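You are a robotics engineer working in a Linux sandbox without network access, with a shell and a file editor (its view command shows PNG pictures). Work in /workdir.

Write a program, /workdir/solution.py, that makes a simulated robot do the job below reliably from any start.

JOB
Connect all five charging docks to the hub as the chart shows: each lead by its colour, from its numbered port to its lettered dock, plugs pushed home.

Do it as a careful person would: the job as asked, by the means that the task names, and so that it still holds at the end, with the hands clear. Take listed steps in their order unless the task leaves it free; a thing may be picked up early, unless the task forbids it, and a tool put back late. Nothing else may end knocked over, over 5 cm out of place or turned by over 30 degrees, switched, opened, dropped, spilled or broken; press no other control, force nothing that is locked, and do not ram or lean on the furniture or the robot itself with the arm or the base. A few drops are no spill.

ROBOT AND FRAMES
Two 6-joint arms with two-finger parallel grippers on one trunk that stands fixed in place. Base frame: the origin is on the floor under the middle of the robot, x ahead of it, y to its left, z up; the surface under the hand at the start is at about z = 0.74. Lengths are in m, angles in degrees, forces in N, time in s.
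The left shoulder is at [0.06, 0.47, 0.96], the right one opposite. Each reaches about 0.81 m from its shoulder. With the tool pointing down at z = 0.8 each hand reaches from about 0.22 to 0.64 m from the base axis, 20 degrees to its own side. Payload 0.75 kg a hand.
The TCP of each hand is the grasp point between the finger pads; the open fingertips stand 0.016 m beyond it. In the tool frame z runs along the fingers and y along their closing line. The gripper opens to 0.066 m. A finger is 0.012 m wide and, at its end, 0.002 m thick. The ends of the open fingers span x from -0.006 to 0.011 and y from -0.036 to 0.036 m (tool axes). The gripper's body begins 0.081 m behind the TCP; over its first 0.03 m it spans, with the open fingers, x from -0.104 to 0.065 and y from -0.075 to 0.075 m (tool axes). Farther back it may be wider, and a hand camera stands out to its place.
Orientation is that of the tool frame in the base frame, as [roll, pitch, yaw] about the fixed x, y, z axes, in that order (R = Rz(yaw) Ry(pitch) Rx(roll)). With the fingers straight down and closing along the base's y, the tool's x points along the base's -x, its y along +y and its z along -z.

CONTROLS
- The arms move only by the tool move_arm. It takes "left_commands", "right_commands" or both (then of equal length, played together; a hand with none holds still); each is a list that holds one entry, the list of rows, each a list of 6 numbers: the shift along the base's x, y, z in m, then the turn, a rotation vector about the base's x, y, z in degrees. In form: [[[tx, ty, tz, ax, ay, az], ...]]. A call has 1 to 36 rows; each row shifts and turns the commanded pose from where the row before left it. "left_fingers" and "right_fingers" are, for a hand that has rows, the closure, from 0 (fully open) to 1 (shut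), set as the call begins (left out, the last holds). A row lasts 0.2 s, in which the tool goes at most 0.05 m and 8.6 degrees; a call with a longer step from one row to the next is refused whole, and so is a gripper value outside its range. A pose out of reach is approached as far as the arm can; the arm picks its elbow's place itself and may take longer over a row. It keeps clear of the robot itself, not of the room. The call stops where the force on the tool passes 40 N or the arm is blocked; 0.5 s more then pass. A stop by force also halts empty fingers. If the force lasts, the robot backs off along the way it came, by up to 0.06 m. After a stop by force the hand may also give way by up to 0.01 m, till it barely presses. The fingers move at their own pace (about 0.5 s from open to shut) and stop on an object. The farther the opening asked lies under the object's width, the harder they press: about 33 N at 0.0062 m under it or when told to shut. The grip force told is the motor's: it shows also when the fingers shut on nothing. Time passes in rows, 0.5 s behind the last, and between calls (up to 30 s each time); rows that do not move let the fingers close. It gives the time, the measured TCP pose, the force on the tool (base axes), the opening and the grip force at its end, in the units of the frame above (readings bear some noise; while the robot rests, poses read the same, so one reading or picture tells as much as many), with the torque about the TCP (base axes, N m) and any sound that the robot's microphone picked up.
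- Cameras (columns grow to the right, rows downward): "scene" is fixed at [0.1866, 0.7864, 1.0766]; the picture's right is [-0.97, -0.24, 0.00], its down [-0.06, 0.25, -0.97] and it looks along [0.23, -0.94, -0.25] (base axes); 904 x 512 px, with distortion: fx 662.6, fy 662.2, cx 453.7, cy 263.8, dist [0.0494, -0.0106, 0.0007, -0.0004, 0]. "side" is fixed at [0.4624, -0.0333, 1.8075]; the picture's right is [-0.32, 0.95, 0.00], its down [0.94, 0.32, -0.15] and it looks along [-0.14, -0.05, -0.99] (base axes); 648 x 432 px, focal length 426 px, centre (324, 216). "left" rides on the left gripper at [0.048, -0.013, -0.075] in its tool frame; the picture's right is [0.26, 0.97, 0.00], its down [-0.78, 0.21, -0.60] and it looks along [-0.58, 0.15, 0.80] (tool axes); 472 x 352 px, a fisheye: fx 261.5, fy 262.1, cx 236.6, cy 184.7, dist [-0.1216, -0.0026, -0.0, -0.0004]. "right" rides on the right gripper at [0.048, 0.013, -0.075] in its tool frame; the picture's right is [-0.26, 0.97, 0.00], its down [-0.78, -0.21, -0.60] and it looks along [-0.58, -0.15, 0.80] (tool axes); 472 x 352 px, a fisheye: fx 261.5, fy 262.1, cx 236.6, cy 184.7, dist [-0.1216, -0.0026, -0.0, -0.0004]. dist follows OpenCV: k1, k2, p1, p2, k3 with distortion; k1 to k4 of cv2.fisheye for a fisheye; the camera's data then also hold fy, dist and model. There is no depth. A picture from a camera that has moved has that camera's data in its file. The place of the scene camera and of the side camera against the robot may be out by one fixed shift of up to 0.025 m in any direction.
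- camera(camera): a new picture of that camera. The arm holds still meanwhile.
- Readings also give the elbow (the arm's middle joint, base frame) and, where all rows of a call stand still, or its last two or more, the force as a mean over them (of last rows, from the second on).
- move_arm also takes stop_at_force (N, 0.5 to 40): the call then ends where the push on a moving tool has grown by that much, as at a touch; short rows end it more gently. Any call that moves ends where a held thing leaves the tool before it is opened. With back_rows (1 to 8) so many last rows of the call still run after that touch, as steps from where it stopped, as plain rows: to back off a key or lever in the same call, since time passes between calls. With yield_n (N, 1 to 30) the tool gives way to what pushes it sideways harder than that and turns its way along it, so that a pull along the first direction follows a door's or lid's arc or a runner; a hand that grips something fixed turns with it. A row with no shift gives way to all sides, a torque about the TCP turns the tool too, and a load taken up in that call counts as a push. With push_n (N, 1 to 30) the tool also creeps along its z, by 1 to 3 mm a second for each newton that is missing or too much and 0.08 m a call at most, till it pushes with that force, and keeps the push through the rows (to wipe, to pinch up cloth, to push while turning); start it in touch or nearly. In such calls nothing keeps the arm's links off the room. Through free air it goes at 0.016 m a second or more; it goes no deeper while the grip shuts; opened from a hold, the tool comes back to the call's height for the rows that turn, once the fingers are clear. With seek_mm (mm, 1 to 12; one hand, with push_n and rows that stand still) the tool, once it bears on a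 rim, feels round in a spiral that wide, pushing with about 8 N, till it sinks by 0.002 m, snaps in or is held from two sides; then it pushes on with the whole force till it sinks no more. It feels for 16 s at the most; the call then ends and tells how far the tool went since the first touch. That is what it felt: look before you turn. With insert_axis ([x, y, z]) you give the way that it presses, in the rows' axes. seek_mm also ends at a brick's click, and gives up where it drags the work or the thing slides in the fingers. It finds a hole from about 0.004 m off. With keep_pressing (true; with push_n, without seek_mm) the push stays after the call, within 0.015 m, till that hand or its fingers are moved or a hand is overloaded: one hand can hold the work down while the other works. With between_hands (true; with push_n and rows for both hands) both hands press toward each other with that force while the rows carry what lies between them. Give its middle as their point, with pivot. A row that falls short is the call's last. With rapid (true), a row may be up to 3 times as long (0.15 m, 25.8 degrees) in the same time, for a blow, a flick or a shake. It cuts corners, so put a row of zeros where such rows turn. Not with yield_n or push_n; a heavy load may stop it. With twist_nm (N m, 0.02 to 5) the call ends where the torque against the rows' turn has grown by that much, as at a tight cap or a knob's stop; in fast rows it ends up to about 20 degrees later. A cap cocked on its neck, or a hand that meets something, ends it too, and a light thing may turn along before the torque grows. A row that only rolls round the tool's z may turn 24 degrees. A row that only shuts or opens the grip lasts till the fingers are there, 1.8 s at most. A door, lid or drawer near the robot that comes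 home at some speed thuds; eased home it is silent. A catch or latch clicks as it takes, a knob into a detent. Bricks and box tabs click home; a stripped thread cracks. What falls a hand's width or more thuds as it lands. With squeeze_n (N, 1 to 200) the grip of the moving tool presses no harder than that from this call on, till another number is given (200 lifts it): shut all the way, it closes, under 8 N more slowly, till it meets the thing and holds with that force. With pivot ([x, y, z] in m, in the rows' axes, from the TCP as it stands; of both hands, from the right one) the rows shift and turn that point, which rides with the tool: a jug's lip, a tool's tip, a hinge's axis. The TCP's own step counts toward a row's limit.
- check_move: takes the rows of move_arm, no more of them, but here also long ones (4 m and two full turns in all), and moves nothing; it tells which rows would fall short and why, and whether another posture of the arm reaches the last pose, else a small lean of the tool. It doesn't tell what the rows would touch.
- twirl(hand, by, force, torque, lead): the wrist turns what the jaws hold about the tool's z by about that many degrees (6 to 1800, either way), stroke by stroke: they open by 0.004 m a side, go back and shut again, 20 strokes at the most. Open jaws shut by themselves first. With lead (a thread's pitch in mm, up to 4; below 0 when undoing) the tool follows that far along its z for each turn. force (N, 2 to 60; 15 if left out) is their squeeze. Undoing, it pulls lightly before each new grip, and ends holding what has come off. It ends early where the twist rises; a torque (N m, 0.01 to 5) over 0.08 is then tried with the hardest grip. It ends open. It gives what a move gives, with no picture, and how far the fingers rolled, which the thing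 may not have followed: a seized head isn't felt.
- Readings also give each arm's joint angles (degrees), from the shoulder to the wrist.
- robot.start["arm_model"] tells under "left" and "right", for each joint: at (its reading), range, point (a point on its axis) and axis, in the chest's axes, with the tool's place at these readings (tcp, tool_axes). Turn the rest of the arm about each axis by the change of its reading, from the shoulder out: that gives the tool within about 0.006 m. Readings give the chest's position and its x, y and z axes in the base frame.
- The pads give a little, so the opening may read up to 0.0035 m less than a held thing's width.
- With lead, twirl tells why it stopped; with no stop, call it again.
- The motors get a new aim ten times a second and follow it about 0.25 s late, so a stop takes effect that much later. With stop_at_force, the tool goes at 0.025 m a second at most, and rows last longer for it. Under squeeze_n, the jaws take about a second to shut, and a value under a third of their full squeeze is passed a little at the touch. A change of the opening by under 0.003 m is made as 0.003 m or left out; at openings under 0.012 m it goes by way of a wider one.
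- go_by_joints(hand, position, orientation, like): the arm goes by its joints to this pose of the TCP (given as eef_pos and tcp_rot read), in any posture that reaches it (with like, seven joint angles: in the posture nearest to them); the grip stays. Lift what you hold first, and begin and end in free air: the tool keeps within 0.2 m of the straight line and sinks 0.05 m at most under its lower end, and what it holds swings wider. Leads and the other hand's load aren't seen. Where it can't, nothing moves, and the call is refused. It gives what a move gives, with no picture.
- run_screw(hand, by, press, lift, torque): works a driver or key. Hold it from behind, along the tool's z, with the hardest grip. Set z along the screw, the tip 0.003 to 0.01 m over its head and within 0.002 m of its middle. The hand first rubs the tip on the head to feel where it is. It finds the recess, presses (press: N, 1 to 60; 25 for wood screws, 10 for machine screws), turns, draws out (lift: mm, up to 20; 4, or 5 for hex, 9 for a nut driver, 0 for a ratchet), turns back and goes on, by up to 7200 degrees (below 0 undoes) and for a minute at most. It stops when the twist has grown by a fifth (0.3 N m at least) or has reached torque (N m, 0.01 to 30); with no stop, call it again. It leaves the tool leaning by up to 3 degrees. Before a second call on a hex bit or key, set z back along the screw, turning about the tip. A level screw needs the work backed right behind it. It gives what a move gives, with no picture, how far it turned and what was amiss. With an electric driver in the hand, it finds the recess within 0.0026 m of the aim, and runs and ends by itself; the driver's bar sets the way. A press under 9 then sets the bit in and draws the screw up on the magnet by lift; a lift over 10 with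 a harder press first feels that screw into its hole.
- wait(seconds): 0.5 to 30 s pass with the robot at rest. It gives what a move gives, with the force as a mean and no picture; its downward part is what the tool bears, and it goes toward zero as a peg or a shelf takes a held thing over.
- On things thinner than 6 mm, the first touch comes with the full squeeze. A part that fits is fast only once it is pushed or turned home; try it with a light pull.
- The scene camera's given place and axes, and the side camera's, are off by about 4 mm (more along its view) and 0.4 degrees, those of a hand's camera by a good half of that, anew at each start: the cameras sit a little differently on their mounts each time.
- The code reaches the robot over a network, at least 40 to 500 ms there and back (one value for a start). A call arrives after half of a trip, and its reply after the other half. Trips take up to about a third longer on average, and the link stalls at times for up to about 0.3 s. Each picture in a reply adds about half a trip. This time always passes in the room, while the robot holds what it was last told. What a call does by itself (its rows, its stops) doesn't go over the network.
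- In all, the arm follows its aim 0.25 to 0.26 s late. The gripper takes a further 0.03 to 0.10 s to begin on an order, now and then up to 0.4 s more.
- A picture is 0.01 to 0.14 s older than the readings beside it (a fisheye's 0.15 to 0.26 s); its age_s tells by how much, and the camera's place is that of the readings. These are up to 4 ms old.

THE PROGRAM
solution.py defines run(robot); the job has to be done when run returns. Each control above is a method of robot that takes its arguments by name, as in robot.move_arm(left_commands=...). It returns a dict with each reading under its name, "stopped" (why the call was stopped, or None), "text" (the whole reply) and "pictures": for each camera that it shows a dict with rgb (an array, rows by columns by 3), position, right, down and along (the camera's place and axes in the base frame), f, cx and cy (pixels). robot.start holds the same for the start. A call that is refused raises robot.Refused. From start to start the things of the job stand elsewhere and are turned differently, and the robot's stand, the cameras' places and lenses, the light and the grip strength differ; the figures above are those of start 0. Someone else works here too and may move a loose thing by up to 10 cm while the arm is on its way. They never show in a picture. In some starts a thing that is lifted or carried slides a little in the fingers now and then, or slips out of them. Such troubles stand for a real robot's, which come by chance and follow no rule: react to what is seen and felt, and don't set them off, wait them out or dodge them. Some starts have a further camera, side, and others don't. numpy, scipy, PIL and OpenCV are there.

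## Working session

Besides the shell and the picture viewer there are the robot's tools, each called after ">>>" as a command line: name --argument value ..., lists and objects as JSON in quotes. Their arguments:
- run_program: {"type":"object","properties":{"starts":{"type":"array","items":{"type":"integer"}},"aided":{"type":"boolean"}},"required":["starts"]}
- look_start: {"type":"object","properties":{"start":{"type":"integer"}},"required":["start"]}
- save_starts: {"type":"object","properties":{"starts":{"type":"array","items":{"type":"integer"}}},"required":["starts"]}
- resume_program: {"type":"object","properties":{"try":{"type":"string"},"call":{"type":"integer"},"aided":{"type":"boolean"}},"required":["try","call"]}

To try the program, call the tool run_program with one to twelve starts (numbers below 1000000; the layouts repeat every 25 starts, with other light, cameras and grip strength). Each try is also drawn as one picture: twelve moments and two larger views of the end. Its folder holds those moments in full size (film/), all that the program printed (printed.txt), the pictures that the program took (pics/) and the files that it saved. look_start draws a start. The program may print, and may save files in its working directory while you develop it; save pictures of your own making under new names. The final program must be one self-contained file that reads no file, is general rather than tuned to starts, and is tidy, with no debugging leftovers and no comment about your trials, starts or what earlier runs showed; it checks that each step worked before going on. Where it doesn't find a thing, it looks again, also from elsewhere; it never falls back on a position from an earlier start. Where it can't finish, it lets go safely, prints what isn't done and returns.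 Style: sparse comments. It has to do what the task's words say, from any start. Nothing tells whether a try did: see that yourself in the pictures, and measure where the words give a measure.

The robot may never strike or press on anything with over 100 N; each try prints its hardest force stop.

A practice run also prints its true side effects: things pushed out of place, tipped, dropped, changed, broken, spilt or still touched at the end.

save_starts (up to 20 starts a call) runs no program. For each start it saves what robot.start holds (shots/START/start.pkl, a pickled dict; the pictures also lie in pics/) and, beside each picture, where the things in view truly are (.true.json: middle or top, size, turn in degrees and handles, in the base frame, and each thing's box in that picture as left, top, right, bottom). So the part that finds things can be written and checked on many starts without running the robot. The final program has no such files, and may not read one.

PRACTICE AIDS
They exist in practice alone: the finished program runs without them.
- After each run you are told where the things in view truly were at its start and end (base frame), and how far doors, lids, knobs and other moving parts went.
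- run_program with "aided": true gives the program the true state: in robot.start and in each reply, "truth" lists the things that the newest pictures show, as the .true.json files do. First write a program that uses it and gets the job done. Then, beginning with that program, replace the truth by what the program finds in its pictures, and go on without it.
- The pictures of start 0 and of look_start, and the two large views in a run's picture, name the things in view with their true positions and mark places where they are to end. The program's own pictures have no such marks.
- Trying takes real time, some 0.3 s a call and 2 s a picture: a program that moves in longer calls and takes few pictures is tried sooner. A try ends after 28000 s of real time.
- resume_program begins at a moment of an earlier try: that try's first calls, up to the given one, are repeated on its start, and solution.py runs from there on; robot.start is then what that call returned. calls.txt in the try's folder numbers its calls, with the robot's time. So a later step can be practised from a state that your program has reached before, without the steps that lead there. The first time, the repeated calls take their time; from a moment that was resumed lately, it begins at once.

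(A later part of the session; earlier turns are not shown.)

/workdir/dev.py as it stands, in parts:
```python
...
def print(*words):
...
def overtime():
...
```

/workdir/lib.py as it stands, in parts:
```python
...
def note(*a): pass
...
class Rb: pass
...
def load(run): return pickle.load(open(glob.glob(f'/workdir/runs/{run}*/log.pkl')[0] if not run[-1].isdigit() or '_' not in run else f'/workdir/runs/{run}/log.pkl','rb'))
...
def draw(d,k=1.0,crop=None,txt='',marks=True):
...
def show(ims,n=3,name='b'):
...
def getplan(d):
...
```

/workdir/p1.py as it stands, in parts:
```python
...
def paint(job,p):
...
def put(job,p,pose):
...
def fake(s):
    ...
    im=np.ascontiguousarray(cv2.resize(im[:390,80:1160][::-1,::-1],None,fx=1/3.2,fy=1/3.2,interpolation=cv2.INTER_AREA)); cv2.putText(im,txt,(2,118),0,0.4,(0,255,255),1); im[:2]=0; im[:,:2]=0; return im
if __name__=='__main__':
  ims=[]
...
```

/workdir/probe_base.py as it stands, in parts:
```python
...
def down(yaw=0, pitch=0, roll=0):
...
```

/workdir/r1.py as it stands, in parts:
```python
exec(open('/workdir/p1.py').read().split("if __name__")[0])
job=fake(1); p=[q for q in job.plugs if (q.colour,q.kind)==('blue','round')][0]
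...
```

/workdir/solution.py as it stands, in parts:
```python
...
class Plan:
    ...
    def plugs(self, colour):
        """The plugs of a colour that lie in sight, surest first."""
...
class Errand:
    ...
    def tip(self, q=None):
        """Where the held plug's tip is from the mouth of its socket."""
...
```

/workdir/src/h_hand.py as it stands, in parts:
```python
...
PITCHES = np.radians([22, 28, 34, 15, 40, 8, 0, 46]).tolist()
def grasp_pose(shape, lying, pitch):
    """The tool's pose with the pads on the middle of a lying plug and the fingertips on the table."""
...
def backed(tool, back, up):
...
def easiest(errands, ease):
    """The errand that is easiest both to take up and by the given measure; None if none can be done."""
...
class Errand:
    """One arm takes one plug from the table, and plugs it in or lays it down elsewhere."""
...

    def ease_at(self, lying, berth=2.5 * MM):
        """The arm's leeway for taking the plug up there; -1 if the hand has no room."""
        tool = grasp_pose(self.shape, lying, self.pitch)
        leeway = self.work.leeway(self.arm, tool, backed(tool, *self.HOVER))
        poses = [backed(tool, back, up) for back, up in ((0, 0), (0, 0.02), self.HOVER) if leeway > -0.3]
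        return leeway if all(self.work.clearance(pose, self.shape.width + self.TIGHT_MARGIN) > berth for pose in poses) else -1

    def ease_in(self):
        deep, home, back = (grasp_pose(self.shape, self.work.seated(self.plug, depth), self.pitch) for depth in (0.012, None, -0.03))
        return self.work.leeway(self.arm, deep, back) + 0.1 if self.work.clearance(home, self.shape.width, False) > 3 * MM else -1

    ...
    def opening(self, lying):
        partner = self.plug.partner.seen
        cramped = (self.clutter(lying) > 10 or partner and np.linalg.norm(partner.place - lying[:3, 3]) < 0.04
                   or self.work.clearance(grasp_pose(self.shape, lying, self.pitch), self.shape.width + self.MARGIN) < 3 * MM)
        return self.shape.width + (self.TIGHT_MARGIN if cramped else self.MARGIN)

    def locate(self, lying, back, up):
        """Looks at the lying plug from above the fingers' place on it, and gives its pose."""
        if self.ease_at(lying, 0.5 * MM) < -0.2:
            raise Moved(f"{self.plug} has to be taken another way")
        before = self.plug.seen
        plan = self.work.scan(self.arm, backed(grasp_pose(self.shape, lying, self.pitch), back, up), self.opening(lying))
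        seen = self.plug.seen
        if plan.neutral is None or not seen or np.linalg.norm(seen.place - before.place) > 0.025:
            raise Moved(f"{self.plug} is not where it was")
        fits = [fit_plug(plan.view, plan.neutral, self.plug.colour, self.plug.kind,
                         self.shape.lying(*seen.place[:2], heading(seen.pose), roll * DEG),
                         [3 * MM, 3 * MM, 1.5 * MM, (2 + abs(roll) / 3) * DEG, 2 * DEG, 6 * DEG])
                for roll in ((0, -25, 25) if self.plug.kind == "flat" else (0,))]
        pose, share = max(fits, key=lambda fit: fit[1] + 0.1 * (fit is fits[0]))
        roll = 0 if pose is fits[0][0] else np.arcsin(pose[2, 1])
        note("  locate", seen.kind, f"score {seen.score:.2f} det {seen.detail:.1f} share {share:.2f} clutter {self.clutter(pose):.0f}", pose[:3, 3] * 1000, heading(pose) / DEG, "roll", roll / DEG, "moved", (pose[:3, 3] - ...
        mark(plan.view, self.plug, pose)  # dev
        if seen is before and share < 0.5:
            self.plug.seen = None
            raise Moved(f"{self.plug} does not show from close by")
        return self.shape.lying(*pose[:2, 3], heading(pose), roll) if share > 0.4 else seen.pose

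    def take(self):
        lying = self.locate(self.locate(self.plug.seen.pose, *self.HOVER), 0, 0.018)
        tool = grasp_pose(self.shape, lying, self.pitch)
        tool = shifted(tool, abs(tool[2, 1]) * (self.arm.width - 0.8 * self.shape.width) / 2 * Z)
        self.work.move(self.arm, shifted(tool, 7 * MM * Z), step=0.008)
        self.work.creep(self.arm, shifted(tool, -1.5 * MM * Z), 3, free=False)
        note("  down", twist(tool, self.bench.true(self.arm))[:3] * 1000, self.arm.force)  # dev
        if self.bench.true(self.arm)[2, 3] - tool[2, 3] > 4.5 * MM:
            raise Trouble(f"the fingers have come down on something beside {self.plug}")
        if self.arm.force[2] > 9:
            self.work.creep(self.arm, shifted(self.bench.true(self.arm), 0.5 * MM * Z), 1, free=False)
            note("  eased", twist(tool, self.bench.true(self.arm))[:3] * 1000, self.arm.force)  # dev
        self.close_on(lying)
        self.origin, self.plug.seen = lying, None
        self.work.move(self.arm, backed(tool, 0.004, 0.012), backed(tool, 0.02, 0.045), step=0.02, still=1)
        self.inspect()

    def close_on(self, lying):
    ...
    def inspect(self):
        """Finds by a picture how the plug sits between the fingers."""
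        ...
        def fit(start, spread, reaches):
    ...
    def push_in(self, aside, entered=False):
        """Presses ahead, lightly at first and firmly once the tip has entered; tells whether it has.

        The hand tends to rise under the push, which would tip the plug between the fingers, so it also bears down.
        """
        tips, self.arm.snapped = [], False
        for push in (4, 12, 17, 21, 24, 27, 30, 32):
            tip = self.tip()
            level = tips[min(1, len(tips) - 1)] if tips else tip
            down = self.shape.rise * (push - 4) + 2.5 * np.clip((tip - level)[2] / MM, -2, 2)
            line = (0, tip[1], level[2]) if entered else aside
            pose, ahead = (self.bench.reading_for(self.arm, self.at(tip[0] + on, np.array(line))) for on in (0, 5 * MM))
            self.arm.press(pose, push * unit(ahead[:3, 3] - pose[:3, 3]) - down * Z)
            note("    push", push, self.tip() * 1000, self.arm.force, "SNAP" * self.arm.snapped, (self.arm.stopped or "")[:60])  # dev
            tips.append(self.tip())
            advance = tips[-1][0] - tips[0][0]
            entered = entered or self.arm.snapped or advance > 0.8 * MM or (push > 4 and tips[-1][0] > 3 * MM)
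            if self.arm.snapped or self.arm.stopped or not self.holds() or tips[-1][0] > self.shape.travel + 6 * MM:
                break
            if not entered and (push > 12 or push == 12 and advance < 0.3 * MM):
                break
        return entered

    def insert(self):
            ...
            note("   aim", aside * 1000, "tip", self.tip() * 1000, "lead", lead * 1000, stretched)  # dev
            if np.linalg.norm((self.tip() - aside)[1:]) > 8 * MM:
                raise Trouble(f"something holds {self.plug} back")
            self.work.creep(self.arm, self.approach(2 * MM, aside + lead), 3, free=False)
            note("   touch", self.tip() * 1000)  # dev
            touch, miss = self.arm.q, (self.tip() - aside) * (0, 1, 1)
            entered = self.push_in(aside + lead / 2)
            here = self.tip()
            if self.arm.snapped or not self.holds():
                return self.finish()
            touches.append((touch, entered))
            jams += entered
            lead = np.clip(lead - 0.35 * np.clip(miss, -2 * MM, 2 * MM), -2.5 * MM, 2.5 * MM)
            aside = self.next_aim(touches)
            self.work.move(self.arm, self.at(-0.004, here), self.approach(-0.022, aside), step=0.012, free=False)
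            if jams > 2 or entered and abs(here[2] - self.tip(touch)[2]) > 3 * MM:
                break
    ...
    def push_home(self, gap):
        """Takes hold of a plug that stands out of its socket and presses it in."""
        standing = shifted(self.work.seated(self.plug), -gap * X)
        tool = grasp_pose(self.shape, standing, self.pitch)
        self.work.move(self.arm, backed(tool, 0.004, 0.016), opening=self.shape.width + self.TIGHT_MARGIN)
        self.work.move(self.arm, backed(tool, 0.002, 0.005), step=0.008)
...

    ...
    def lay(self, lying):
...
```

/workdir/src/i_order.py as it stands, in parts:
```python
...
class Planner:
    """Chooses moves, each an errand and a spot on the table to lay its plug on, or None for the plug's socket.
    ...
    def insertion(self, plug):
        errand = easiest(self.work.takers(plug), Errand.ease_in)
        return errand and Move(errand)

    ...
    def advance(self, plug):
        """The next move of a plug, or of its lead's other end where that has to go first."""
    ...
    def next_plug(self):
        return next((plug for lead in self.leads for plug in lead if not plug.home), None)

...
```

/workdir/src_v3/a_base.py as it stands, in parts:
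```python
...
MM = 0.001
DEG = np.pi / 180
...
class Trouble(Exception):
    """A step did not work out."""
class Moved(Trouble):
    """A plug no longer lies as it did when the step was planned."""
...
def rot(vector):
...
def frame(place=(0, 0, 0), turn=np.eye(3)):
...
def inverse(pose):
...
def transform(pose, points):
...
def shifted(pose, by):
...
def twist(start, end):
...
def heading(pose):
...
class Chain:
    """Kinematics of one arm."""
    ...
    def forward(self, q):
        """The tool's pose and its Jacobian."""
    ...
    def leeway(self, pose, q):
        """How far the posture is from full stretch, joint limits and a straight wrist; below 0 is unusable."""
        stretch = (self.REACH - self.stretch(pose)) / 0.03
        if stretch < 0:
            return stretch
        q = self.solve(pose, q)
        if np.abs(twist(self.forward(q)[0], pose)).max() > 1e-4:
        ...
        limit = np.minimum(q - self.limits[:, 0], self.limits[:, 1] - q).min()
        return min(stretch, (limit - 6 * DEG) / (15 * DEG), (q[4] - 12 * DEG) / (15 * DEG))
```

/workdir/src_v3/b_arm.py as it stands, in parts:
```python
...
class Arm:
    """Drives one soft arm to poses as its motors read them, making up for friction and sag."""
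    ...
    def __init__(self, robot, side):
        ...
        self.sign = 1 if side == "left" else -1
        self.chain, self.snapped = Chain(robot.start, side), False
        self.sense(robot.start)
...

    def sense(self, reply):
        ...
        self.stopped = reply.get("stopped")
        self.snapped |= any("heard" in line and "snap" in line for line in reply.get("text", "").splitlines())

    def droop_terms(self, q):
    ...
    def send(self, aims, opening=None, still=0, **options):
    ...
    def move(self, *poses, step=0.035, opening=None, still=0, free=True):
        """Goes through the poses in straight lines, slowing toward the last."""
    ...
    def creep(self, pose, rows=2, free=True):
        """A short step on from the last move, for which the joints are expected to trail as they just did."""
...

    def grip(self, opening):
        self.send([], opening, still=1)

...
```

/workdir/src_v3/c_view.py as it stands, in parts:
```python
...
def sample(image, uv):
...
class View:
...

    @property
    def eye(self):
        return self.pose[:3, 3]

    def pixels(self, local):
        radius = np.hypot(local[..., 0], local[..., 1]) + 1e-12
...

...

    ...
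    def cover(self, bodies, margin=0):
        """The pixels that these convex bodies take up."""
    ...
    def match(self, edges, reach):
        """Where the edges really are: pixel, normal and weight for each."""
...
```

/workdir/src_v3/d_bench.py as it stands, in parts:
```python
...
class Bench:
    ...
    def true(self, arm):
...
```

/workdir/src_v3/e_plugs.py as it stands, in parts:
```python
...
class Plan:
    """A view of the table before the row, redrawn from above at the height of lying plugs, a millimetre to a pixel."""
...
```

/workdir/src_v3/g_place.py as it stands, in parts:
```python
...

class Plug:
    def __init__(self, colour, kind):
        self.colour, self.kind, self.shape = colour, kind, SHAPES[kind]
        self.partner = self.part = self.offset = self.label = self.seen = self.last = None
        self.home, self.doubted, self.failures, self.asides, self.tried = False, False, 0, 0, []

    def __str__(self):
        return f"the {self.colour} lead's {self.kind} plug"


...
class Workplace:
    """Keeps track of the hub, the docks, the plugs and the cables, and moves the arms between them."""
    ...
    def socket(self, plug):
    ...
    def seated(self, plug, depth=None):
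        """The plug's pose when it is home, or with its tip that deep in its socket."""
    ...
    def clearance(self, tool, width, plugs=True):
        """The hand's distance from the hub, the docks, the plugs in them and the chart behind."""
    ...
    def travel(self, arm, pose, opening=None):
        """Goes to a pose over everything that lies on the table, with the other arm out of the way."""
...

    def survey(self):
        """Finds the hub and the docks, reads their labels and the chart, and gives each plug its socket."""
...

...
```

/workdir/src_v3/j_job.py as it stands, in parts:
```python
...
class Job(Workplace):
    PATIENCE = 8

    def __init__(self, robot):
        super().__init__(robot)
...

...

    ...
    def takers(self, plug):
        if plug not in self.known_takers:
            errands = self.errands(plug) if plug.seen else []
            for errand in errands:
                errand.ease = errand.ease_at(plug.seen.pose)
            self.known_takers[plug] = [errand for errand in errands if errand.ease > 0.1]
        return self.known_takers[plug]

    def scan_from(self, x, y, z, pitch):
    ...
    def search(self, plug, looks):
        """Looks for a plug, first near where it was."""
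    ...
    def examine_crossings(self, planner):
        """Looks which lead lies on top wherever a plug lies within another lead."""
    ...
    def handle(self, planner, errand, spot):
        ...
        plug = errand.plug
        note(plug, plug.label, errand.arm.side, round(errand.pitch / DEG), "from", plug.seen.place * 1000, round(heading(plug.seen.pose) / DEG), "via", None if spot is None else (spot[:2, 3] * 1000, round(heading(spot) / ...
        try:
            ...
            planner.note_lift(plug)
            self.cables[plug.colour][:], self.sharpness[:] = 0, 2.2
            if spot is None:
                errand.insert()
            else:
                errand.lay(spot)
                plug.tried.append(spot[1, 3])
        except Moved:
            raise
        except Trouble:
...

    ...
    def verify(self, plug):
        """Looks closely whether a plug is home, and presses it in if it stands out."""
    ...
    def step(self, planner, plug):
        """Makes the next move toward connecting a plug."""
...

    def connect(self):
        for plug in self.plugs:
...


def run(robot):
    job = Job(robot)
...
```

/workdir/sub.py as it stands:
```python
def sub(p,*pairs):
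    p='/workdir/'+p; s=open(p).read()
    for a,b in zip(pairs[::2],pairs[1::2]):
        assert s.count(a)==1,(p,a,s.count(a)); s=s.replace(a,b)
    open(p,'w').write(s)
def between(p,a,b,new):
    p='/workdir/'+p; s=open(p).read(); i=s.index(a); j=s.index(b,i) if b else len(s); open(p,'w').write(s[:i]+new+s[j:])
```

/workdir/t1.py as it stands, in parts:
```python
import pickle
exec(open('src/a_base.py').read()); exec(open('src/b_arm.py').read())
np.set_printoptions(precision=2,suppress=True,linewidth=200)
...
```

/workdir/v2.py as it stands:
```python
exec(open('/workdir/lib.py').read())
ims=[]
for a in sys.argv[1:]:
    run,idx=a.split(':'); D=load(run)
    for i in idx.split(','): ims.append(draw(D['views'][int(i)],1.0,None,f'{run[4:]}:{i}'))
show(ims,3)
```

```bash
cd /workdir; rm -rf src_v4; cp -r src src_v4; cat > e1.py <<'E'
from sub import *
sub('src/a_base.py',
'''        """How far the posture is from full stretch, joint limits and a straight wrist; below 0 is unusable."""
        stretch = (self.REACH - self.stretch(pose)) / 0.03
        if stretch < 0:
            return stretch
''','''        """How far the posture is from full stretch, the trunk, joint limits and a straight wrist; below 0 is unusable."""
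        room = min(self.REACH - self.stretch(pose), np.linalg.norm(transform(pose, self.wrist)[:2]) - 0.155) / 0.03
        if room < 0:
            return room
''','return min(stretch, (limit','return min(room, (limit')
sub('src/b_arm.py',
'self.chain, self.snapped = Chain(robot.start, side), False','self.chain, self.heard = Chain(robot.start, side), set()',
'''        self.snapped |= any("heard" in line and "snap" in line for line in reply.get("text", "").splitlines())
''','''        sounds = " ".join(line for line in reply.get("text", "").splitlines() if "heard" in line)
        self.heard |= {sound for sound in ("snap", "pop") if sound in sounds}
''',
'''    def grip(self, opening):''','''    def relieve(self, force):
        """Takes this force off what the tool bears on."""
        self.send([self.aim + force @ self.chain.forward(self.q)[1][:3] / self.STIFFNESS])

    def grip(self, opening):''')
sub('src/h_hand.py',
'''    def ease_at(self, lying, berth=2.5 * MM):
        """The arm's leeway for taking the plug up there; -1 if the hand has no room."""
        tool = grasp_pose(self.shape, lying, self.pitch)
''','''    def tool_on(self, lying):
        return grasp_pose(self.shape, lying, self.pitch)

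    def ease_at(self, lying, berth=2.5 * MM):
        """The arm's leeway for taking the plug up there; -1 if the hand has no room."""
        tool = self.tool_on(lying)
''',
'''(grasp_pose(self.shape, self.work.seated(self.plug, depth), self.pitch) for''','''(self.tool_on(self.work.seated(self.plug, depth)) for''',
'''self.work.clearance(grasp_pose(self.shape, lying, self.pitch), self.shape.width + self.MARGIN)''','''self.work.clearance(self.tool_on(lying), self.shape.width + self.MARGIN)''',
'''backed(grasp_pose(self.shape, lying, self.pitch), back, up), self.opening(lying))''','''backed(self.tool_on(lying), back, up), self.opening(lying))''',
'''        pose, share = max(fits, key=lambda fit: fit[1] + 0.1 * (fit is fits[0]))
''','''        pose, share = max(fits, key=lambda fit: fit[1] + (0.25 if self.plug.colour == "white" else 0.1) * (fit is fits[0]))
''',
'''        tool = grasp_pose(self.shape, lying, self.pitch)
        tool = shifted(tool, abs(tool[2, 1]) * (self.arm.width - 0.8 * self.shape.width) / 2 * Z)
        self.work.move(self.arm, shifted(tool, 7 * MM * Z), step=0.008)
''','''        note("  cover", f"{self.work.cover(self.plug, lying):.0f}")  # dev
        self.plug.covered = self.work.cover(self.plug, lying) > 25 and self.plug.tugs < 3
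        if self.plug.covered:
            raise Moved(f"a cable lies across {self.plug}")
        tool = self.tool_on(lying)
        tool = shifted(tool, abs(tool[2, 1]) * (self.arm.width - 0.8 * self.shape.width) / 2 * Z)
        self.come_down(tool)
        self.close_on(lying)
        self.origin, self.plug.seen = lying, None
        self.work.move(self.arm, backed(tool, 0.004, 0.012), backed(tool, 0.02, 0.045), step=0.02, still=1)
        self.inspect()

    def come_down(self, tool):
        self.work.move(self.arm, shifted(tool, 7 * MM * Z), step=0.008)
''',
'''            self.work.creep(self.arm, shifted(self.bench.true(self.arm), 0.5 * MM * Z), 1, free=False)
            note("  eased", twist(tool, self.bench.true(self.arm))[:3] * 1000, self.arm.force)  # dev
        self.close_on(lying)
        self.origin, self.plug.seen = lying, None
        self.work.move(self.arm, backed(tool, 0.004, 0.012), backed(tool, 0.02, 0.045), step=0.02, still=1)
        self.inspect()
''','''            self.arm.relieve((self.arm.force[2] - 5) * Z)
            note("  eased", twist(tool, self.bench.true(self.arm))[:3] * 1000, self.arm.force)  # dev
''',
'''        tips, self.arm.snapped = [], False
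''','''        tips = []
        self.arm.heard.discard("snap")
''',
'''"SNAP" * self.arm.snapped''','''"SNAP" * ("snap" in self.arm.heard)''',
'''            entered = entered or self.arm.snapped or advance > 0.8 * MM or (push > 4 and tips[-1][0] > 3 * MM)
            if self.arm.snapped or self.arm.stopped or not self.holds() or tips[-1][0] > self.shape.travel + 6 * MM:
''','''            entered = entered or advance > 0.8 * MM or (push > 4 and tips[-1][0] > 3 * MM)
            if "snap" in self.arm.heard or self.arm.stopped or not self.holds() or tips[-1][0] > self.shape.travel + 6 * MM:
''',
'''            if self.arm.snapped or not self.holds():''','''            if "snap" in self.arm.heard or not self.holds():''',
'''        tool = grasp_pose(self.shape, standing, self.pitch)
''','''        tool = self.tool_on(standing)
''',
'''        tool = grasp_pose(self.shape, lying, self.pitch)
        self.work.travel(self.arm, shifted(tool, 0.03 * Z))
''','''        tool = self.tool_on(lying)
        self.work.travel(self.arm, shifted(tool, 0.03 * Z))
''')
open('src/h_hand.py','a').write('''

class Tug(Errand):
    """An errand that takes a plug by its cable, where the fingers cannot get at the plug itself, and draws it out."""
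    GRIPS = [(0.027, 0), (0.04, 0), (0.04, -25), (0.04, 25), (0.06, 0), (0.085, 0)]

    def __init__(self, work, arm, plug, pitch, length, skew):
        super().__init__(work, arm, plug, pitch)
        self.length, self.skew = length, skew * DEG
        self.follow(plug.seen.pose)

    def follow(self, lying):
        """Finds the place on the cable that the fingers are to take."""
        self.hold = inverse(lying) @ self.work.trail(self.plug, lying, self.length) @ frame(turn=rot(self.skew * Z))

    def tool_on(self, lying):
        return super().tool_on(self.shape.lying(*(lying @ self.hold)[:2, 3], heading(lying @ self.hold)))

    def ease_in(self):
        return -1

    def opening(self, lying):
        return Arm.OPEN if self.work.clearance(backed(self.tool_on(lying), *self.HOVER), Arm.OPEN) > 8 * MM else 0.035

    def holds(self):
        return 1 * MM < self.arm.width < 9 * MM

    def take(self):
        lying = self.locate(self.plug.seen.pose, *self.HOVER)
        self.follow(lying)
        if self.ease_at(lying, 0.5 * MM) < -0.2 or self.work.snags(self.plug, lying @ self.hold) > 60:
            raise Moved(f"{self.plug} has to be taken another way")
        tool = self.tool_on(lying)
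        self.plug.tugs += 1
        self.work.move(self.arm, backed(tool, 0, 0.018), opening=17 * MM)
        self.come_down(tool)
        self.arm.grip(0)
        note("  tug", self.length, self.skew / DEG, f"w {self.arm.width * 1000:.1f}")  # dev
        if not self.holds():
            raise Trouble(f"the grip on the cable of {self.plug} is not right")
        self.grasp, self.origin = inverse(tool) @ lying, lying
        self.plug.seen, self.plug.covered = None, False
        self.work.move(self.arm, backed(tool, 0.004, 0.004), backed(tool, 0.04, 0.006), backed(tool, 0.045, 0.04), step=0.012)
''')
sub('src/g_place.py',
'''        self.home, self.doubted, self.failures, self.asides, self.tried = False, False, 0, 0, []
''','''        self.home = self.doubted = self.covered = False
        self.failures, self.asides, self.tugs, self.tried = 0, 0, 0, []
''',
'''    def survey(self):''','''    def cover(self, plug, lying):
        """Square millimetres of cable that lie on a plug, or that its own lead has where the fingers come down."""
        cells = np.mgrid[-13:14, -19:20, :1].reshape(3, -1).T * MM
        beside, cells = np.abs(cells[:, 1]) - plug.shape.width / 2, Plan.cells(transform(lying, cells))
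        return sum(sample(layer, cells[beside > 5 * MM if colour == plug.colour else beside < -2.5 * MM]).sum()
                   for colour, layer in self.cables.items())

    def snags(self, plug, pose):
        """Square millimetres of other leads between the fingers when they come down on a plug's cable."""
        cells = Plan.cells(transform(pose, np.mgrid[-8:9, -10:11, :1].reshape(3, -1).T * MM))
        return sum(sample(layer, cells).sum() for colour, layer in self.cables.items() if colour != plug.colour)

    def trail(self, plug, lying, length):
        """The pose of a plug's cable at this length from the plug's middle."""
        pose, ahead = lying @ frame(-0.023 * X), np.mgrid[-13:-3:2, -1:2, :1].reshape(3, -1).T * MM
        count = max(1, round((length - 0.023) / 0.005))
        for _ in range(count):
            bends = [pose @ frame(turn=rot(bend * DEG * Z)) for bend in (0, -6, 6, -12, 12)]
            pose = max(bends, key=lambda bend: sample(self.cables[plug.colour], Plan.cells(transform(bend, ahead))).sum())
            pose = pose @ frame((0.023 - length) / count * X)
        return pose

    def survey(self):''')
sub('src/j_job.py',
'''        if plug not in self.known_takers:
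            errands = self.errands(plug) if plug.seen else []
            for errand in errands:
                errand.ease = errand.ease_at(plug.seen.pose)
            self.known_takers[plug] = [errand for errand in errands if errand.ease > 0.1]
        return self.known_takers[plug]
''','''        """The errands that can take a plug up as it lies: by its body if possible, or else by its cable."""
        def able(errands):
            for errand in errands:
                errand.ease = errand.ease_at(plug.seen.pose)
            return [errand for errand in errands if errand.ease > 0.1]

        if plug not in self.known_takers:
            found = able(self.errands(plug)) if plug.seen and not plug.covered else []
            for grip in Tug.GRIPS if plug.seen else []:
                if not found and self.snags(plug, self.trail(plug, plug.seen.pose, grip[0])) < 15:
                    found = able([Tug(self, arm, plug, pitch, *grip) for pitch in PITCHES for arm in self.arms])
            self.known_takers[plug] = found
        return self.known_takers[plug]
''')
E
python3 e1.py; cat > c1.py <<'E'
exec(open('/workdir/lib.py').read())
R=[]
for f in sorted(glob.glob(f'/workdir/runs/{sys.argv[1]}*/notes.txt')):
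    run=f.split('/')[-2]; D=load(run); lines=open(f).read().splitlines()
    for k,l in enumerate(lines):
        m=re.match(r"the (\w+) lead's (\w+) plug (\w) (\w+) (\d+) from",l)
        if m: key=(m[1],m[2])
        m=re.search(r'\[view (\d+)',l)
        if m: v=int(m[1])
        if l.startswith('  down'):
            d=D['views'][v]; plan=getplan(d); p=[p for c,kk,p in d['marks'] if (c,kk)==key][-1]
            w=Rb(); w.cables=plan.colours; plug=Plug(*key); L=plug.shape.lying(*p[:2,3],heading(p))
            R.append((Workplace.cover(w,plug,L),run,v,key))
R.sort(reverse=True); print(len(R),np.percentile([r[0] for r in R],[50,75,90,95]))
for r in R[:15]: print(f'{r[0]:.0f}',*r[1:])
show([draw(load(r[1])['views'][r[2]],1.3,(140,30,340,230),f'{r[0]:.0f} {r[1][4:]}',False) for r in R[:15]],5)
E
python3 c1.py 01[78]
```

```text
301 [0.  0.  0.  0.1]
58 018_start11 78 ('red', 'round')
10 018_start7 84 ('green', 'round')
4 018_start7 11 ('white', 'flat')
1 017_start1 22 ('white', 'flat')
1 018_start7 23 ('white', 'round')
1 017_start4 98 ('green', 'round')
1 017_start1 33 ('white', 'flat')
1 017_start0 32 ('white', 'flat')
1 018_start7 73 ('green', 'round')
0 018_start11 47 ('white', 'round')
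0 017_start5 44 ('white', 'round')
0 018_start10 22 ('white', 'flat')
0 017_start0 44 ('white', 'round')
0 017_start8 59 ('white', 'round')
0 018_start10 33 ('white', 'flat')
```

View /workdir/v/b.png

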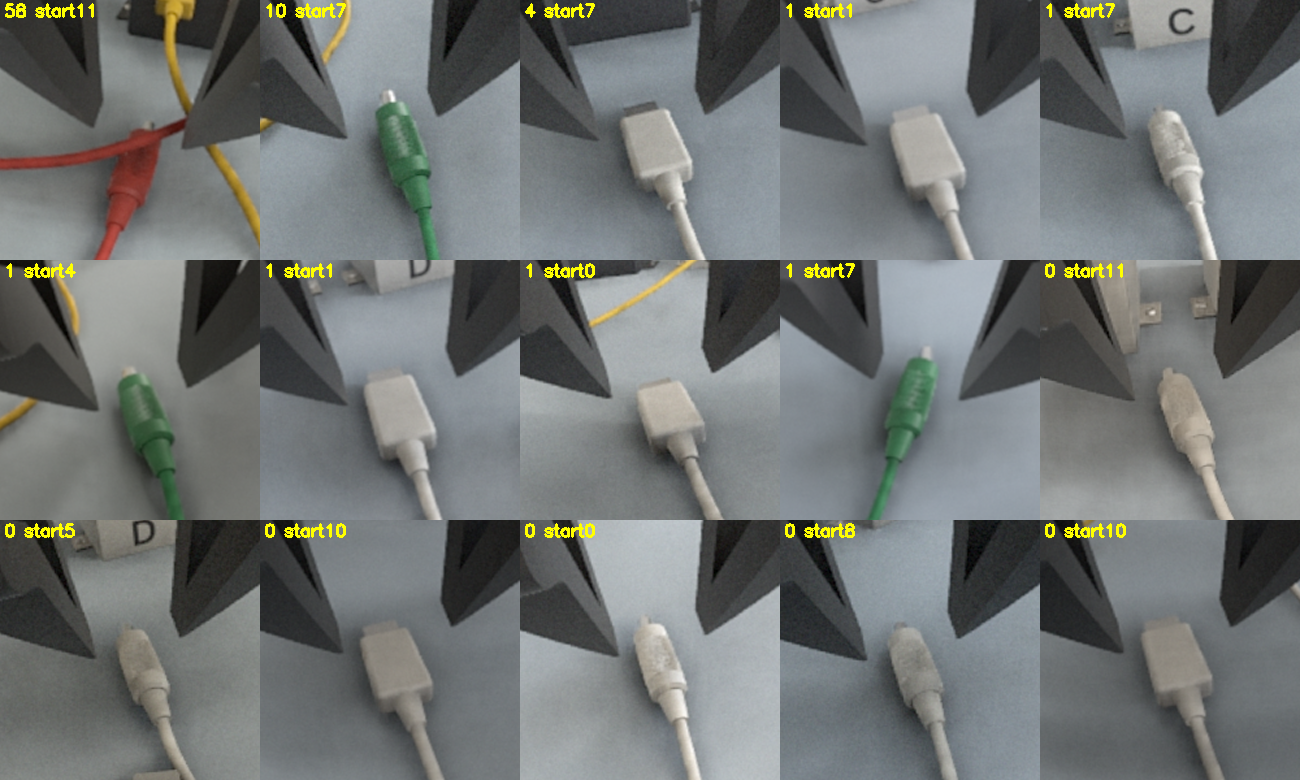

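```bash
cd /workdir; cat > e1.py <<'E'
from sub import *
sub('src/h_hand.py',
'''        self.plug.covered = self.work.cover(self.plug, lying) > 25 and self.plug.tugs < 3
        if self.plug.covered:
            raise Moved(f"a cable lies across {self.plug}")
''','''        if self.work.cover(self.plug, lying) > 18 and not self.plug.covered and self.plug.tugs < 4:
            self.plug.covered = True
            raise Moved(f"a cable lies across {self.plug}")
''',
'''        self.grasp, self.origin = inverse(tool) @ lying, lying
        self.plug.seen, self.plug.covered = None, False
''','''        self.grasp, self.origin, self.plug.seen = inverse(tool) @ lying, lying, None
''')
sub('src/g_place.py','np.mgrid[-13:14, -19:20, :1]','np.mgrid[-13:17, -19:20, :1]')
sub('src/i_order.py','easiest(self.work.takers(plug), Errand.ease_in)','easiest(self.work.takers(plug), lambda errand: errand.ease_in())',
'''for plug in lead if not plug.home), None)''','''for plug in lead if not plug.home and not plug.given_up), None)''')
sub('src/g_place.py','''class Plug:
    def __init__''','''class Plug:
    PATIENCE = 8

    def __init__''','''    def __str__(self):''','''    @property
    def given_up(self):
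        return self.failures >= self.PATIENCE

    def __str__(self):''')
sub('src/j_job.py','''    PATIENCE = 8

''','',
'''        if plug not in self.known_takers:
            found = able(self.errands(plug)) if plug.seen and not plug.covered else []
            for grip in Tug.GRIPS if plug.seen else []:
                if not found and self.snags(plug, self.trail(plug, plug.seen.pose, grip[0])) < 15:
                    found = able([Tug(self, arm, plug, pitch, *grip) for pitch in PITCHES for arm in self.arms])
            self.known_takers[plug] = found
        return self.known_takers[plug]
''','''        if plug.seen and plug not in self.known_takers:
            direct = able(self.errands(plug))
            tugs = (able([Tug(self, arm, plug, pitch, length, skew) for pitch in PITCHES for arm in self.arms])
                    for length, skew in Tug.GRIPS if self.snags(plug, self.trail(plug, plug.seen.pose, length)) < 15)
            self.known_takers[plug] = direct if direct and not plug.covered else next(filter(None, tugs), direct)
        return self.known_takers.get(plug, [])
''',
'''            self.cables[plug.colour][:], self.sharpness[:] = 0, 2.2
''','''            self.cables[plug.colour][:], self.sharpness[:], plug.covered = 0, 2.2, False
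''',
'''                errand.lay(spot)
                plug.tried.append(spot[1, 3])
''','''                plug.tried.append(spot[1, 3])
                errand.lay(spot)
''',
'''note(plug, plug.label, errand.arm.side,''','''note(plug, plug.label, errand.arm.side + "tug" * isinstance(errand, Tug),''')
s=open('src/j_job.py').read()
a=s.index('    def connect(self):'); b=s.index('def run(robot):')
s=s[:a]+'''    def work_through(self, planner):
        """Goes on till every plug is home or given up; tells whether any had to be moved."""
        moved = False
        for _ in range(80):
            popped = any("pop" in arm.heard for arm in self.arms)
            for arm in self.arms:
                arm.heard.clear()
            for plug in self.plugs:
                plug.doubted = plug.home and (plug.doubted or popped)
            doubted = [plug for plug in self.plugs if plug.doubted and not plug.given_up]
            plug = min(doubted, key=lambda plug: self.socket(plug)[1]) if doubted else planner.next_plug()
            if overtime(): return False  # dev
            if plug is None:
                break
            try:
                if doubted:
                    self.verify(plug)
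                else:
                    moved = True
                    self.step(planner, plug)
            except Trouble as trouble:
                print(trouble)
                plug.failures += 0.25 if isinstance(trouble, Moved) else 1
        return moved

    def connect(self):
        """Connects the leads, then looks over all plugs again till nothing is left to put right."""
        for plug in self.plugs:
            self.search(plug, 6)
        planner = Planner(self)
        self.examine_crossings(planner)
        for _ in range(4):
            if not self.work_through(planner):
                return
            for plug in self.plugs:
                plug.doubted, plug.failures = plug.home, min(plug.failures, Plug.PATIENCE / 2)


'''+s[b:]
open('src/j_job.py','w').write(s)
E
python3 e1.py; cat > t1.py <<'E'
exec(open('/workdir/p1.py').read().split("if __name__")[0])
job=fake(11); p=[q for q in job.plugs if (q.colour,q.kind)==('red','flat')][0]; put(job,p.partner,None)
for h in (0,-20,-40,-56,-75,-90,30,60,90):
    out=[]
    for y in (0.156,0.03,-0.2):
        x=0.525-max(0.021*np.cos(h*DEG)+0.004*abs(np.sin(h*DEG)),0.014*np.cos(h*DEG)+0.0085*abs(np.sin(h*DEG)))
        put(job,p,p.shape.lying(x,y,h*DEG)); paint(job,p); job.known_takers={}; T=job.takers(p)
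        out.append(f"{type(T[0]).__name__}{getattr(T[0],'length','')},{getattr(T[0],'skew',0)/DEG:.0f} n{len(T)}" if T else 'NONE')
    print(h,out)
put(job,p,p.shape.lying(0.507,0.156,-56*DEG)); paint(job,p); job.known_takers={}; P=Planner(job); t=time.time(); m=P.advance(p); print(type(m.errand),m.errand.pitch/DEG,m.spot[:2,3],heading(m.spot)/DEG,m.ready,time.time()-t)
E
python3 t1.py; python3 build.py; grep -n "" runs/018_start11/calls.txt | sed -n '268,272p' | cut -c1-120
```

```text
0 ['Errand,0 n7', 'Errand,0 n5', 'Errand,0 n7']
-20 ['Errand,0 n3', 'Errand,0 n5', 'Errand,0 n5']
-40 ['Tug0.027,0 n3', 'Tug0.027,0 n5', 'Errand,0 n2']
-56 ['Tug0.027,0 n4', 'Tug0.027,0 n2', 'Tug0.04,25 n1']
-75 ['Tug0.04,25 n4', 'Tug0.04,25 n1', 'NONE']
-90 ['NONE', 'NONE', 'NONE']
30 ['Errand,0 n4', 'Errand,0 n3', 'Errand,0 n3']
60 ['Tug0.027,0 n3', 'Tug0.027,0 n1', 'Tug0.04,0 n6']
90 ['NONE', 'Tug0.085,0 n5', 'NONE']
<class '__main__.Tug'> 22.0 [0.3 0. ] -70.0 1.0 0.6691093444824219
2101 lines
268:268 390.3 s move_arm
269:269 390.6 s camera
270:270 395.1 s move_arm
271:271 395.3 s camera
272:272 397.1 s move_arm
```

```bash
cd /workdir; ls dev.py src/dev.py 2>/dev/null; cat build.py; cat > e1.py <<'E'
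from sub import *
sub('src/j_job.py','''        for _ in range(4):
            if not self.work_through(planner):
                return
            for plug in self.plugs:
                plug.doubted, plug.failures = plug.home, min(plug.failures, Plug.PATIENCE / 2)
''','''        self.work_through(planner)
        for _ in range(3):
            for plug in self.plugs:
                plug.doubted, plug.failures = plug.home, min(plug.failures, Plug.PATIENCE / 2)
            if not self.work_through(planner):
                return
''')
E
python3 e1.py; cat > fault.py <<'E'


LIMIT = 1600
FAULTS = {}
plain_cover, plain_inspect, plain_init = Workplace.cover, Errand.inspect, Job.__init__


def faulty_init(self, robot):
    plain_init(self, robot)
    dice = np.random.default_rng(int(robot.start["left_eef_pos"][0] * 1e4))
    for k, fault in zip(dice.permutation(10), ["tug", "tug", "socket", "carry"]):
        FAULTS[self.plugs[k]] = fault
    Tug.GRIPS = Tug.GRIPS[dice.integers(2):] + Tug.GRIPS[:1]


def faulty_cover(self, plug, lying):
    if FAULTS.get(plug) == "tug":
        del FAULTS[plug]
        return 99
    return plain_cover(self, plug, lying)


def faulty_inspect(self):
    fault, near = FAULTS.get(self.plug), np.linalg.norm(self.tip())
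    if fault == "socket" and near < 0.016 or fault == "carry" and near < 0.035:
        del FAULTS[self.plug]
        print("FAULT", fault, self.plug)
        if fault == "carry":
            self.work.move(self.arm, shifted(self.bench.true(self.arm), (-0.06, 0.03 * self.arm.sign, 0.05)))
        self.arm.grip(0.03)
        self.arm.grip(0)
    plain_inspect(self)


Workplace.cover, Errand.inspect, Job.__init__ = faulty_cover, faulty_inspect, faulty_init
E
python3 build.py; cat fault.py >> solution.py; python3 -c "import ast;ast.parse(open('solution.py').read())"
```

```text
dev.py
import glob,sys
s=''.join(open(f).read() for f in sorted(glob.glob('/workdir/src/[a-z]_*.py')))
if 'final' in sys.argv: s=''.join(l for l in s.splitlines(True) if not l.rstrip().endswith('# dev'))
else: s+=open('/workdir/dev.py').read()
open('/workdir/solution.py','w').write(s); compile(s,'solution.py','exec'); print(len(s.splitlines()),'lines')
2102 lines
```

>>> run_program --starts '[11,13,14,15]' --aided true

```text
start 11: the program ran to its end; ended at 1014 s after 700 calls; force stops 0; side effects: none; picture: runs/019_start11/film.png
truly, at the start (base frame, m): red lead middle [0.337, 0.148, 0.743]; red flat plug middle [0.459, 0.137, 0.745], turned -112.0 degrees; red round plug middle [0.424, 0.055, 0.746], turned -116.0 degrees; blue lead middle [0.262, -0.306, 0.742]; blue flat plug middle [0.351, -0.219, 0.745], turned -67.0 degrees; blue round plug middle [0.387, -0.301, 0.746], turned -67.0 degrees; yellow lead middle [0.294, -0.052, 0.742]; yellow flat plug middle [0.414, -0.02, 0.745], turned -96.0 degrees; yellow round plug middle [0.405, -0.109, 0.746], turned -96.0 degrees; green lead middle [0.354, 0.185, 0.743]; green flat plug middle [0.414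, 0.295, 0.745], turned -50.0 degrees; green round plug middle [0.472, 0.226, 0.746], turned -52.0 degrees; white lead middle [0.365, -0.179, 0.744]; white flat plug middle [0.477, -0.125, 0.745], turned -86.0 degrees; white round plug middle [0.483, -0.214, 0.746], turned -86.0 degrees; docked battery middle [0.572, 0.16, 0.805], turned -90.0 degrees
truly, at the end (base frame, m): red lead middle [0.434, 0.126, 0.763]; red flat plug middle [0.51, 0.031, 0.774], turned -90.0 degrees; red round plug middle [0.511, 0.249, 0.774], turned -88.0 degrees; blue lead middle [0.434, 0.073, 0.758]; blue flat plug middle [0.51, -0.041, 0.774], turned -90.0 degrees; blue round plug middle [0.511, 0.16, 0.774], turned -89.0 degrees; yellow lead middle [0.411, -0.053, 0.752]; yellow flat plug middle [0.51, 0.067, 0.774], turned -90.0 degrees; yellow round plug middle [0.511, -0.175, 0.774], turned -90.0 degrees; green lead middle [0.452, 0.036, 0.768]; green flat plug middle [0.51, -0.005, 0.774], turned -90.0 degrees; green round plug middle [0.438, -0.047, 0.753], turned 128.0 degrees; white lead middle [0.418, -0.216, 0.755]; white flat plug middle [0.51, -0.077, 0.774], turned -90.0 degrees; white round plug middle [0.511, -0.355, 0.774], turned -90.0 degrees; docked battery middle [0.572, -0.355, 0.805], turned -90.0 degrees
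90 FAULT socket the yellow lead's flat plug
96 the yellow lead's flat plug has slipped from the fingers
103 the yellow lead's flat plug has come out
181 FAULT carry the yellow lead's round plug
184       !! heard: thud
188 the yellow lead's round plug has slipped from the fingers
306 the white lead's flat plug does not go into its socket
504 the red lead's round plug does not show from close by
512 a cable lies across the red lead's round plug
754 the green lead's round plug is not where it was
842 the green lead's round plug cannot be taken up
850 the green lead's round plug cannot be taken up
852 the green lead's round plug cannot be taken up
855 the green lead's round plug cannot be taken up
858 the green lead's round plug cannot be taken up
860 the green lead's round plug cannot be taken up
862 the green lead's round plug cannot be taken up
903 the green lead's round plug cannot be taken up
906 the green lead's round plug cannot be taken up
908 the green lead's round plug cannot be taken up
910 the green lead's round plug cannot be taken up
951 the green lead's round plug cannot be taken up
954 the green lead's round plug cannot be taken up
956 the green lead's round plug cannot be taken up
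959 the green lead's round plug cannot be taken up
1000 the green lead's round plug cannot be taken up
1003 the green lead's round plug cannot be taken up
1005 the green lead's round plug cannot be taken up
1007 the green lead's round plug cannot be taken up
1014 not done: the green lead's round plug is not home
1014 calls 700 time 1014.0 cpu 105.310026144

start 13: the program ran to its end; ended at 153 s after 79 calls; force stops 0; side effects: none; picture: runs/019_start13/film.png
truly, at the start (base frame, m): red lead middle [0.311, 0.145, 0.743]; red flat plug middle [0.435, 0.126, 0.745], turned -120.0 degrees; red round plug middle [0.389, 0.049, 0.746], turned -120.0 degrees; blue lead middle [0.311, -0.441, 0.742]; blue flat plug middle [0.404, -0.357, 0.745], turned -69.0 degrees; blue round plug middle [0.437, -0.441, 0.746], turned -69.0 degrees; yellow lead middle [0.337, -0.12, 0.742]; yellow flat plug middle [0.428, -0.033, 0.745], turned -67.0 degrees; yellow round plug middle [0.463, -0.117, 0.746], turned -67.0 degrees; green lead middle [0.327, 0.198, 0.743]; green flat plug middle [0.417, 0.278, 0.745], turned -73.0 degrees; green round plug middle [0.457, 0.197, 0.746], turned -70.0 degrees; white lead middle [0.298, -0.268, 0.742]; white flat plug middle [0.376, -0.17, 0.745], turned -59.0 degrees; white round plug middle [0.422, -0.247, 0.746], turned -59.0 degrees; docked battery middle [0.572, 0.16, 0.805], turned -90.0 degrees
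truly, at the end (base frame, m): red lead middle [0.311, 0.145, 0.743]; red flat plug middle [0.435, 0.126, 0.745], turned -120.0 degrees; red round plug middle [0.389, 0.049, 0.746], turned -120.0 degrees; blue lead middle [0.311, -0.441, 0.742]; blue flat plug middle [0.404, -0.357, 0.745], turned -69.0 degrees; blue round plug middle [0.437, -0.441, 0.746], turned -69.0 degrees; yellow lead middle [0.337, -0.12, 0.742]; yellow flat plug middle [0.428, -0.033, 0.745], turned -67.0 degrees; yellow round plug middle [0.463, -0.117, 0.746], turned -67.0 degrees; green lead middle [0.327, 0.198, 0.743]; green flat plug middle [0.417, 0.278, 0.745], turned -73.0 degrees; green round plug middle [0.457, 0.197, 0.746], turned -70.0 degrees; white lead middle [0.298, -0.268, 0.742]; white flat plug middle [0.376, -0.17, 0.745], turned -59.0 degrees; white round plug middle [0.422, -0.247, 0.746], turned -59.0 degrees; docked battery middle [0.572, -0.355, 0.805], turned -90.0 degrees
148 the hub, the docks and the chart could not all be made out
153 not done: the red lead's flat plug is not home
153 not done: the red lead's round plug is not home
153 not done: the yellow lead's flat plug is not home
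153 not done: the yellow lead's round plug is not home
153 not done: the green lead's flat plug is not home
153 not done: the green lead's round plug is not home
153 not done: the blue lead's flat plug is not home
153 not done: the blue lead's round plug is not home
153 not done: the white lead's flat plug is not home
153 not done: the white lead's round plug is not home
153 calls 79 time 153.3 cpu 34.515332001

start 14: the program ran to its end; ended at 618 s after 459 calls; force stops 0; side effects: none; picture: runs/019_start14/film.png
truly, at the start (base frame, m): red lead middle [0.266, 0.048, 0.742]; red flat plug middle [0.37, 0.124, 0.745], turned -71.0 degrees; red round plug middle [0.386, 0.037, 0.746], turned -77.0 degrees; blue lead middle [0.301, -0.284, 0.742]; blue flat plug middle [0.429, -0.304, 0.745], turned -124.0 degrees; blue round plug middle [0.378, -0.378, 0.746], turned -125.0 degrees; yellow lead middle [0.314, -0.057, 0.742]; yellow flat plug middle [0.436, -0.033, 0.745], turned -101.0 degrees; yellow round plug middle [0.421, -0.122, 0.746], turned -100.0 degrees; green lead middle [0.321, 0.2, 0.742]; green flat plug middle [0.4, 0.296, 0.745], turned -61.0 degrees; green round plug middle [0.445, 0.218, 0.746], turned -61.0 degrees; white lead middle [0.271, -0.168, 0.742]; white flat plug middle [0.395, -0.179, 0.745], turned -116.0 degrees; white round plug middle [0.356, -0.26, 0.746], turned -116.0 degrees; docked battery middle [0.572, 0.16, 0.805], turned -90.0 degrees
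truly, at the end (base frame, m): red lead middle [0.432, 0.14, 0.757]; red flat plug middle [0.51, 0.031, 0.774], turned -90.0 degrees; red round plug middle [0.511, 0.25, 0.773], turned -90.0 degrees; blue lead middle [0.428, 0.075, 0.767]; blue flat plug middle [0.51, -0.041, 0.774], turned -90.0 degrees; blue round plug middle [0.511, 0.16, 0.774], turned -90.0 degrees; yellow lead middle [0.41, -0.056, 0.753]; yellow flat plug middle [0.51, 0.067, 0.774], turned -90.0 degrees; yellow round plug middle [0.511, -0.175, 0.774], turned -90.0 degrees; green lead middle [0.413, -0.133, 0.758]; green flat plug middle [0.51, -0.005, 0.774], turned -90.0 degrees; green round plug middle [0.51, -0.265, 0.775], turned -90.0 degrees; white lead middle [0.404, -0.191, 0.749]; white flat plug middle [0.51, -0.077, 0.774], turned -90.0 degrees; white round plug middle [0.489, -0.347, 0.746], turned -129.0 degrees; docked battery middle [0.572, -0.355, 0.805], turned -90.0 degrees
226 FAULT socket the white lead's round plug
231 the white lead's round plug has slipped from the fingers
401 FAULT carry the green lead's round plug
404       !! heard: thud
408 the green lead's round plug has slipped from the fingers
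618 calls 459 time 618.0 cpu 60.734896261

start 15: the program ran to its end; ended at 886 s after 536 calls; force stops 0; side effects: none; picture: runs/019_start15/film.png
truly, at the start (base frame, m): red lead middle [0.299, 0.109, 0.743]; red flat plug middle [0.41, 0.169, 0.745], turned -83.0 degrees; red round plug middle [0.419, 0.08, 0.746], turned -84.0 degrees; blue lead middle [0.325, -0.34, 0.742]; blue flat plug middle [0.447, -0.37, 0.745], turned -125.0 degrees; blue round plug middle [0.396, -0.444, 0.746], turned -125.0 degrees; yellow lead middle [0.318, -0.049, 0.744]; yellow flat plug middle [0.423, 0.018, 0.745], turned -78.0 degrees; yellow round plug middle [0.442, -0.071, 0.746], turned -79.0 degrees; green lead middle [0.368, 0.158, 0.742]; green flat plug middle [0.487, 0.199, 0.745], turned -92.0 degrees; green round plug middle [0.484, 0.109, 0.746], turned -92.0 degrees; white lead middle [0.306, -0.125, 0.742]; white flat plug middle [0.429, -0.147, 0.745], turned -119.0 degrees; white round plug middle [0.383, -0.224, 0.746], turned -121.0 degrees; docked battery middle [0.572, -0.175, 0.805], turned -90.0 degrees
truly, at the end (base frame, m): red lead middle [0.431, 0.14, 0.758]; red flat plug middle [0.51, 0.031, 0.774], turned -90.0 degrees; red round plug middle [0.511, 0.25, 0.774], turned -90.0 degrees; blue lead middle [0.427, 0.079, 0.768]; blue flat plug middle [0.51, -0.041, 0.775], turned -91.0 degrees; blue round plug middle [0.511, 0.16, 0.774], turned -90.0 degrees; yellow lead middle [0.41, -0.055, 0.753]; yellow flat plug middle [0.51, 0.067, 0.774], turned -90.0 degrees; yellow round plug middle [0.51, -0.175, 0.773], turned -90.0 degrees; green lead middle [0.413, -0.135, 0.757]; green flat plug middle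 [0.51, -0.005, 0.774], turned -90.0 degrees; green round plug middle [0.511, -0.265, 0.774], turned -89.0 degrees; white lead middle [0.418, -0.216, 0.755]; white flat plug middle [0.51, -0.077, 0.774], turned -90.0 degrees; white round plug middle [0.51, -0.355, 0.773], turned -90.0 degrees; docked battery middle [0.572, -0.355, 0.805], turned -90.0 degrees
353 FAULT socket the red lead's flat plug
360 the red lead's flat plug has slipped from the fingers
368 the red lead's flat plug has come out
724 FAULT carry the blue lead's flat plug
732 the blue lead's flat plug has slipped from the fingers
886 calls 536 time 886.3 cpu 72.638619722
```

```bash
cd /workdir; cat runs/019_start13/notes.txt | awk '{printf "%s ",$0} END{print ""}' | sed -E 's/ +/ /g; s/call [0-9]+ t [0-9]+ //g; s/view //g' | cut -c1-900; python3 v2.py 019_start13:0,1,2,3,4,5; python3 - <<'E'
exec(open('/workdir/lib.py').read())
D=load('019_start13'); print(D['views'][-1]['places']*1000)
E
```

```text
 [0 left fit 0.92] [1 left fit 0.74] [2 left fit 0.75] [3 left fit 0.78] [4 left fit 0.72] [5 right fit 0.77] [6 right fit 0.71] [7 right fit 0.66] [8 right fit 0.66] [9 left fit 0.69] [10 left fit 0.63] [11 left fit 0.79] [12 left fit 0.70] [13 right fit 0.65] [14 right fit 0.64] [15 right fit 0.62] [16 right fit 0.68] [17 left fit 0.61] [18 left fit 0.70] [19 left fit 0.63] [20 left fit 0.68] [21 right fit 0.63] [22 right fit 0.68] [23 right fit 0.57] [24 right fit 0.62] [25 left fit 0.73] [26 left fit 0.68] [27 left fit 0.75] [28 left fit 0.69] [29 right fit 0.64] [30 right fit 0.52] [31 right fit 0.69] [32 right fit 0.45] ## the hub, the docks and the chart could not all be made out ## not done: the red lead's flat plug is not home ## not done: the red lead's round plug is not home ## not done: the yellow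 lead's flat plug is not home ## not done: the yellow lead's round plug is not h
[[ 519.9   -8.2  740. ]
 [ 519.7  156.9  740. ]
 [ 519.9  247.   740. ]
 [ 519.9 -178.4  740. ]
 [ 540.2 -268.3  740. ]
 [ 520.  -358.5  740. ]]
```

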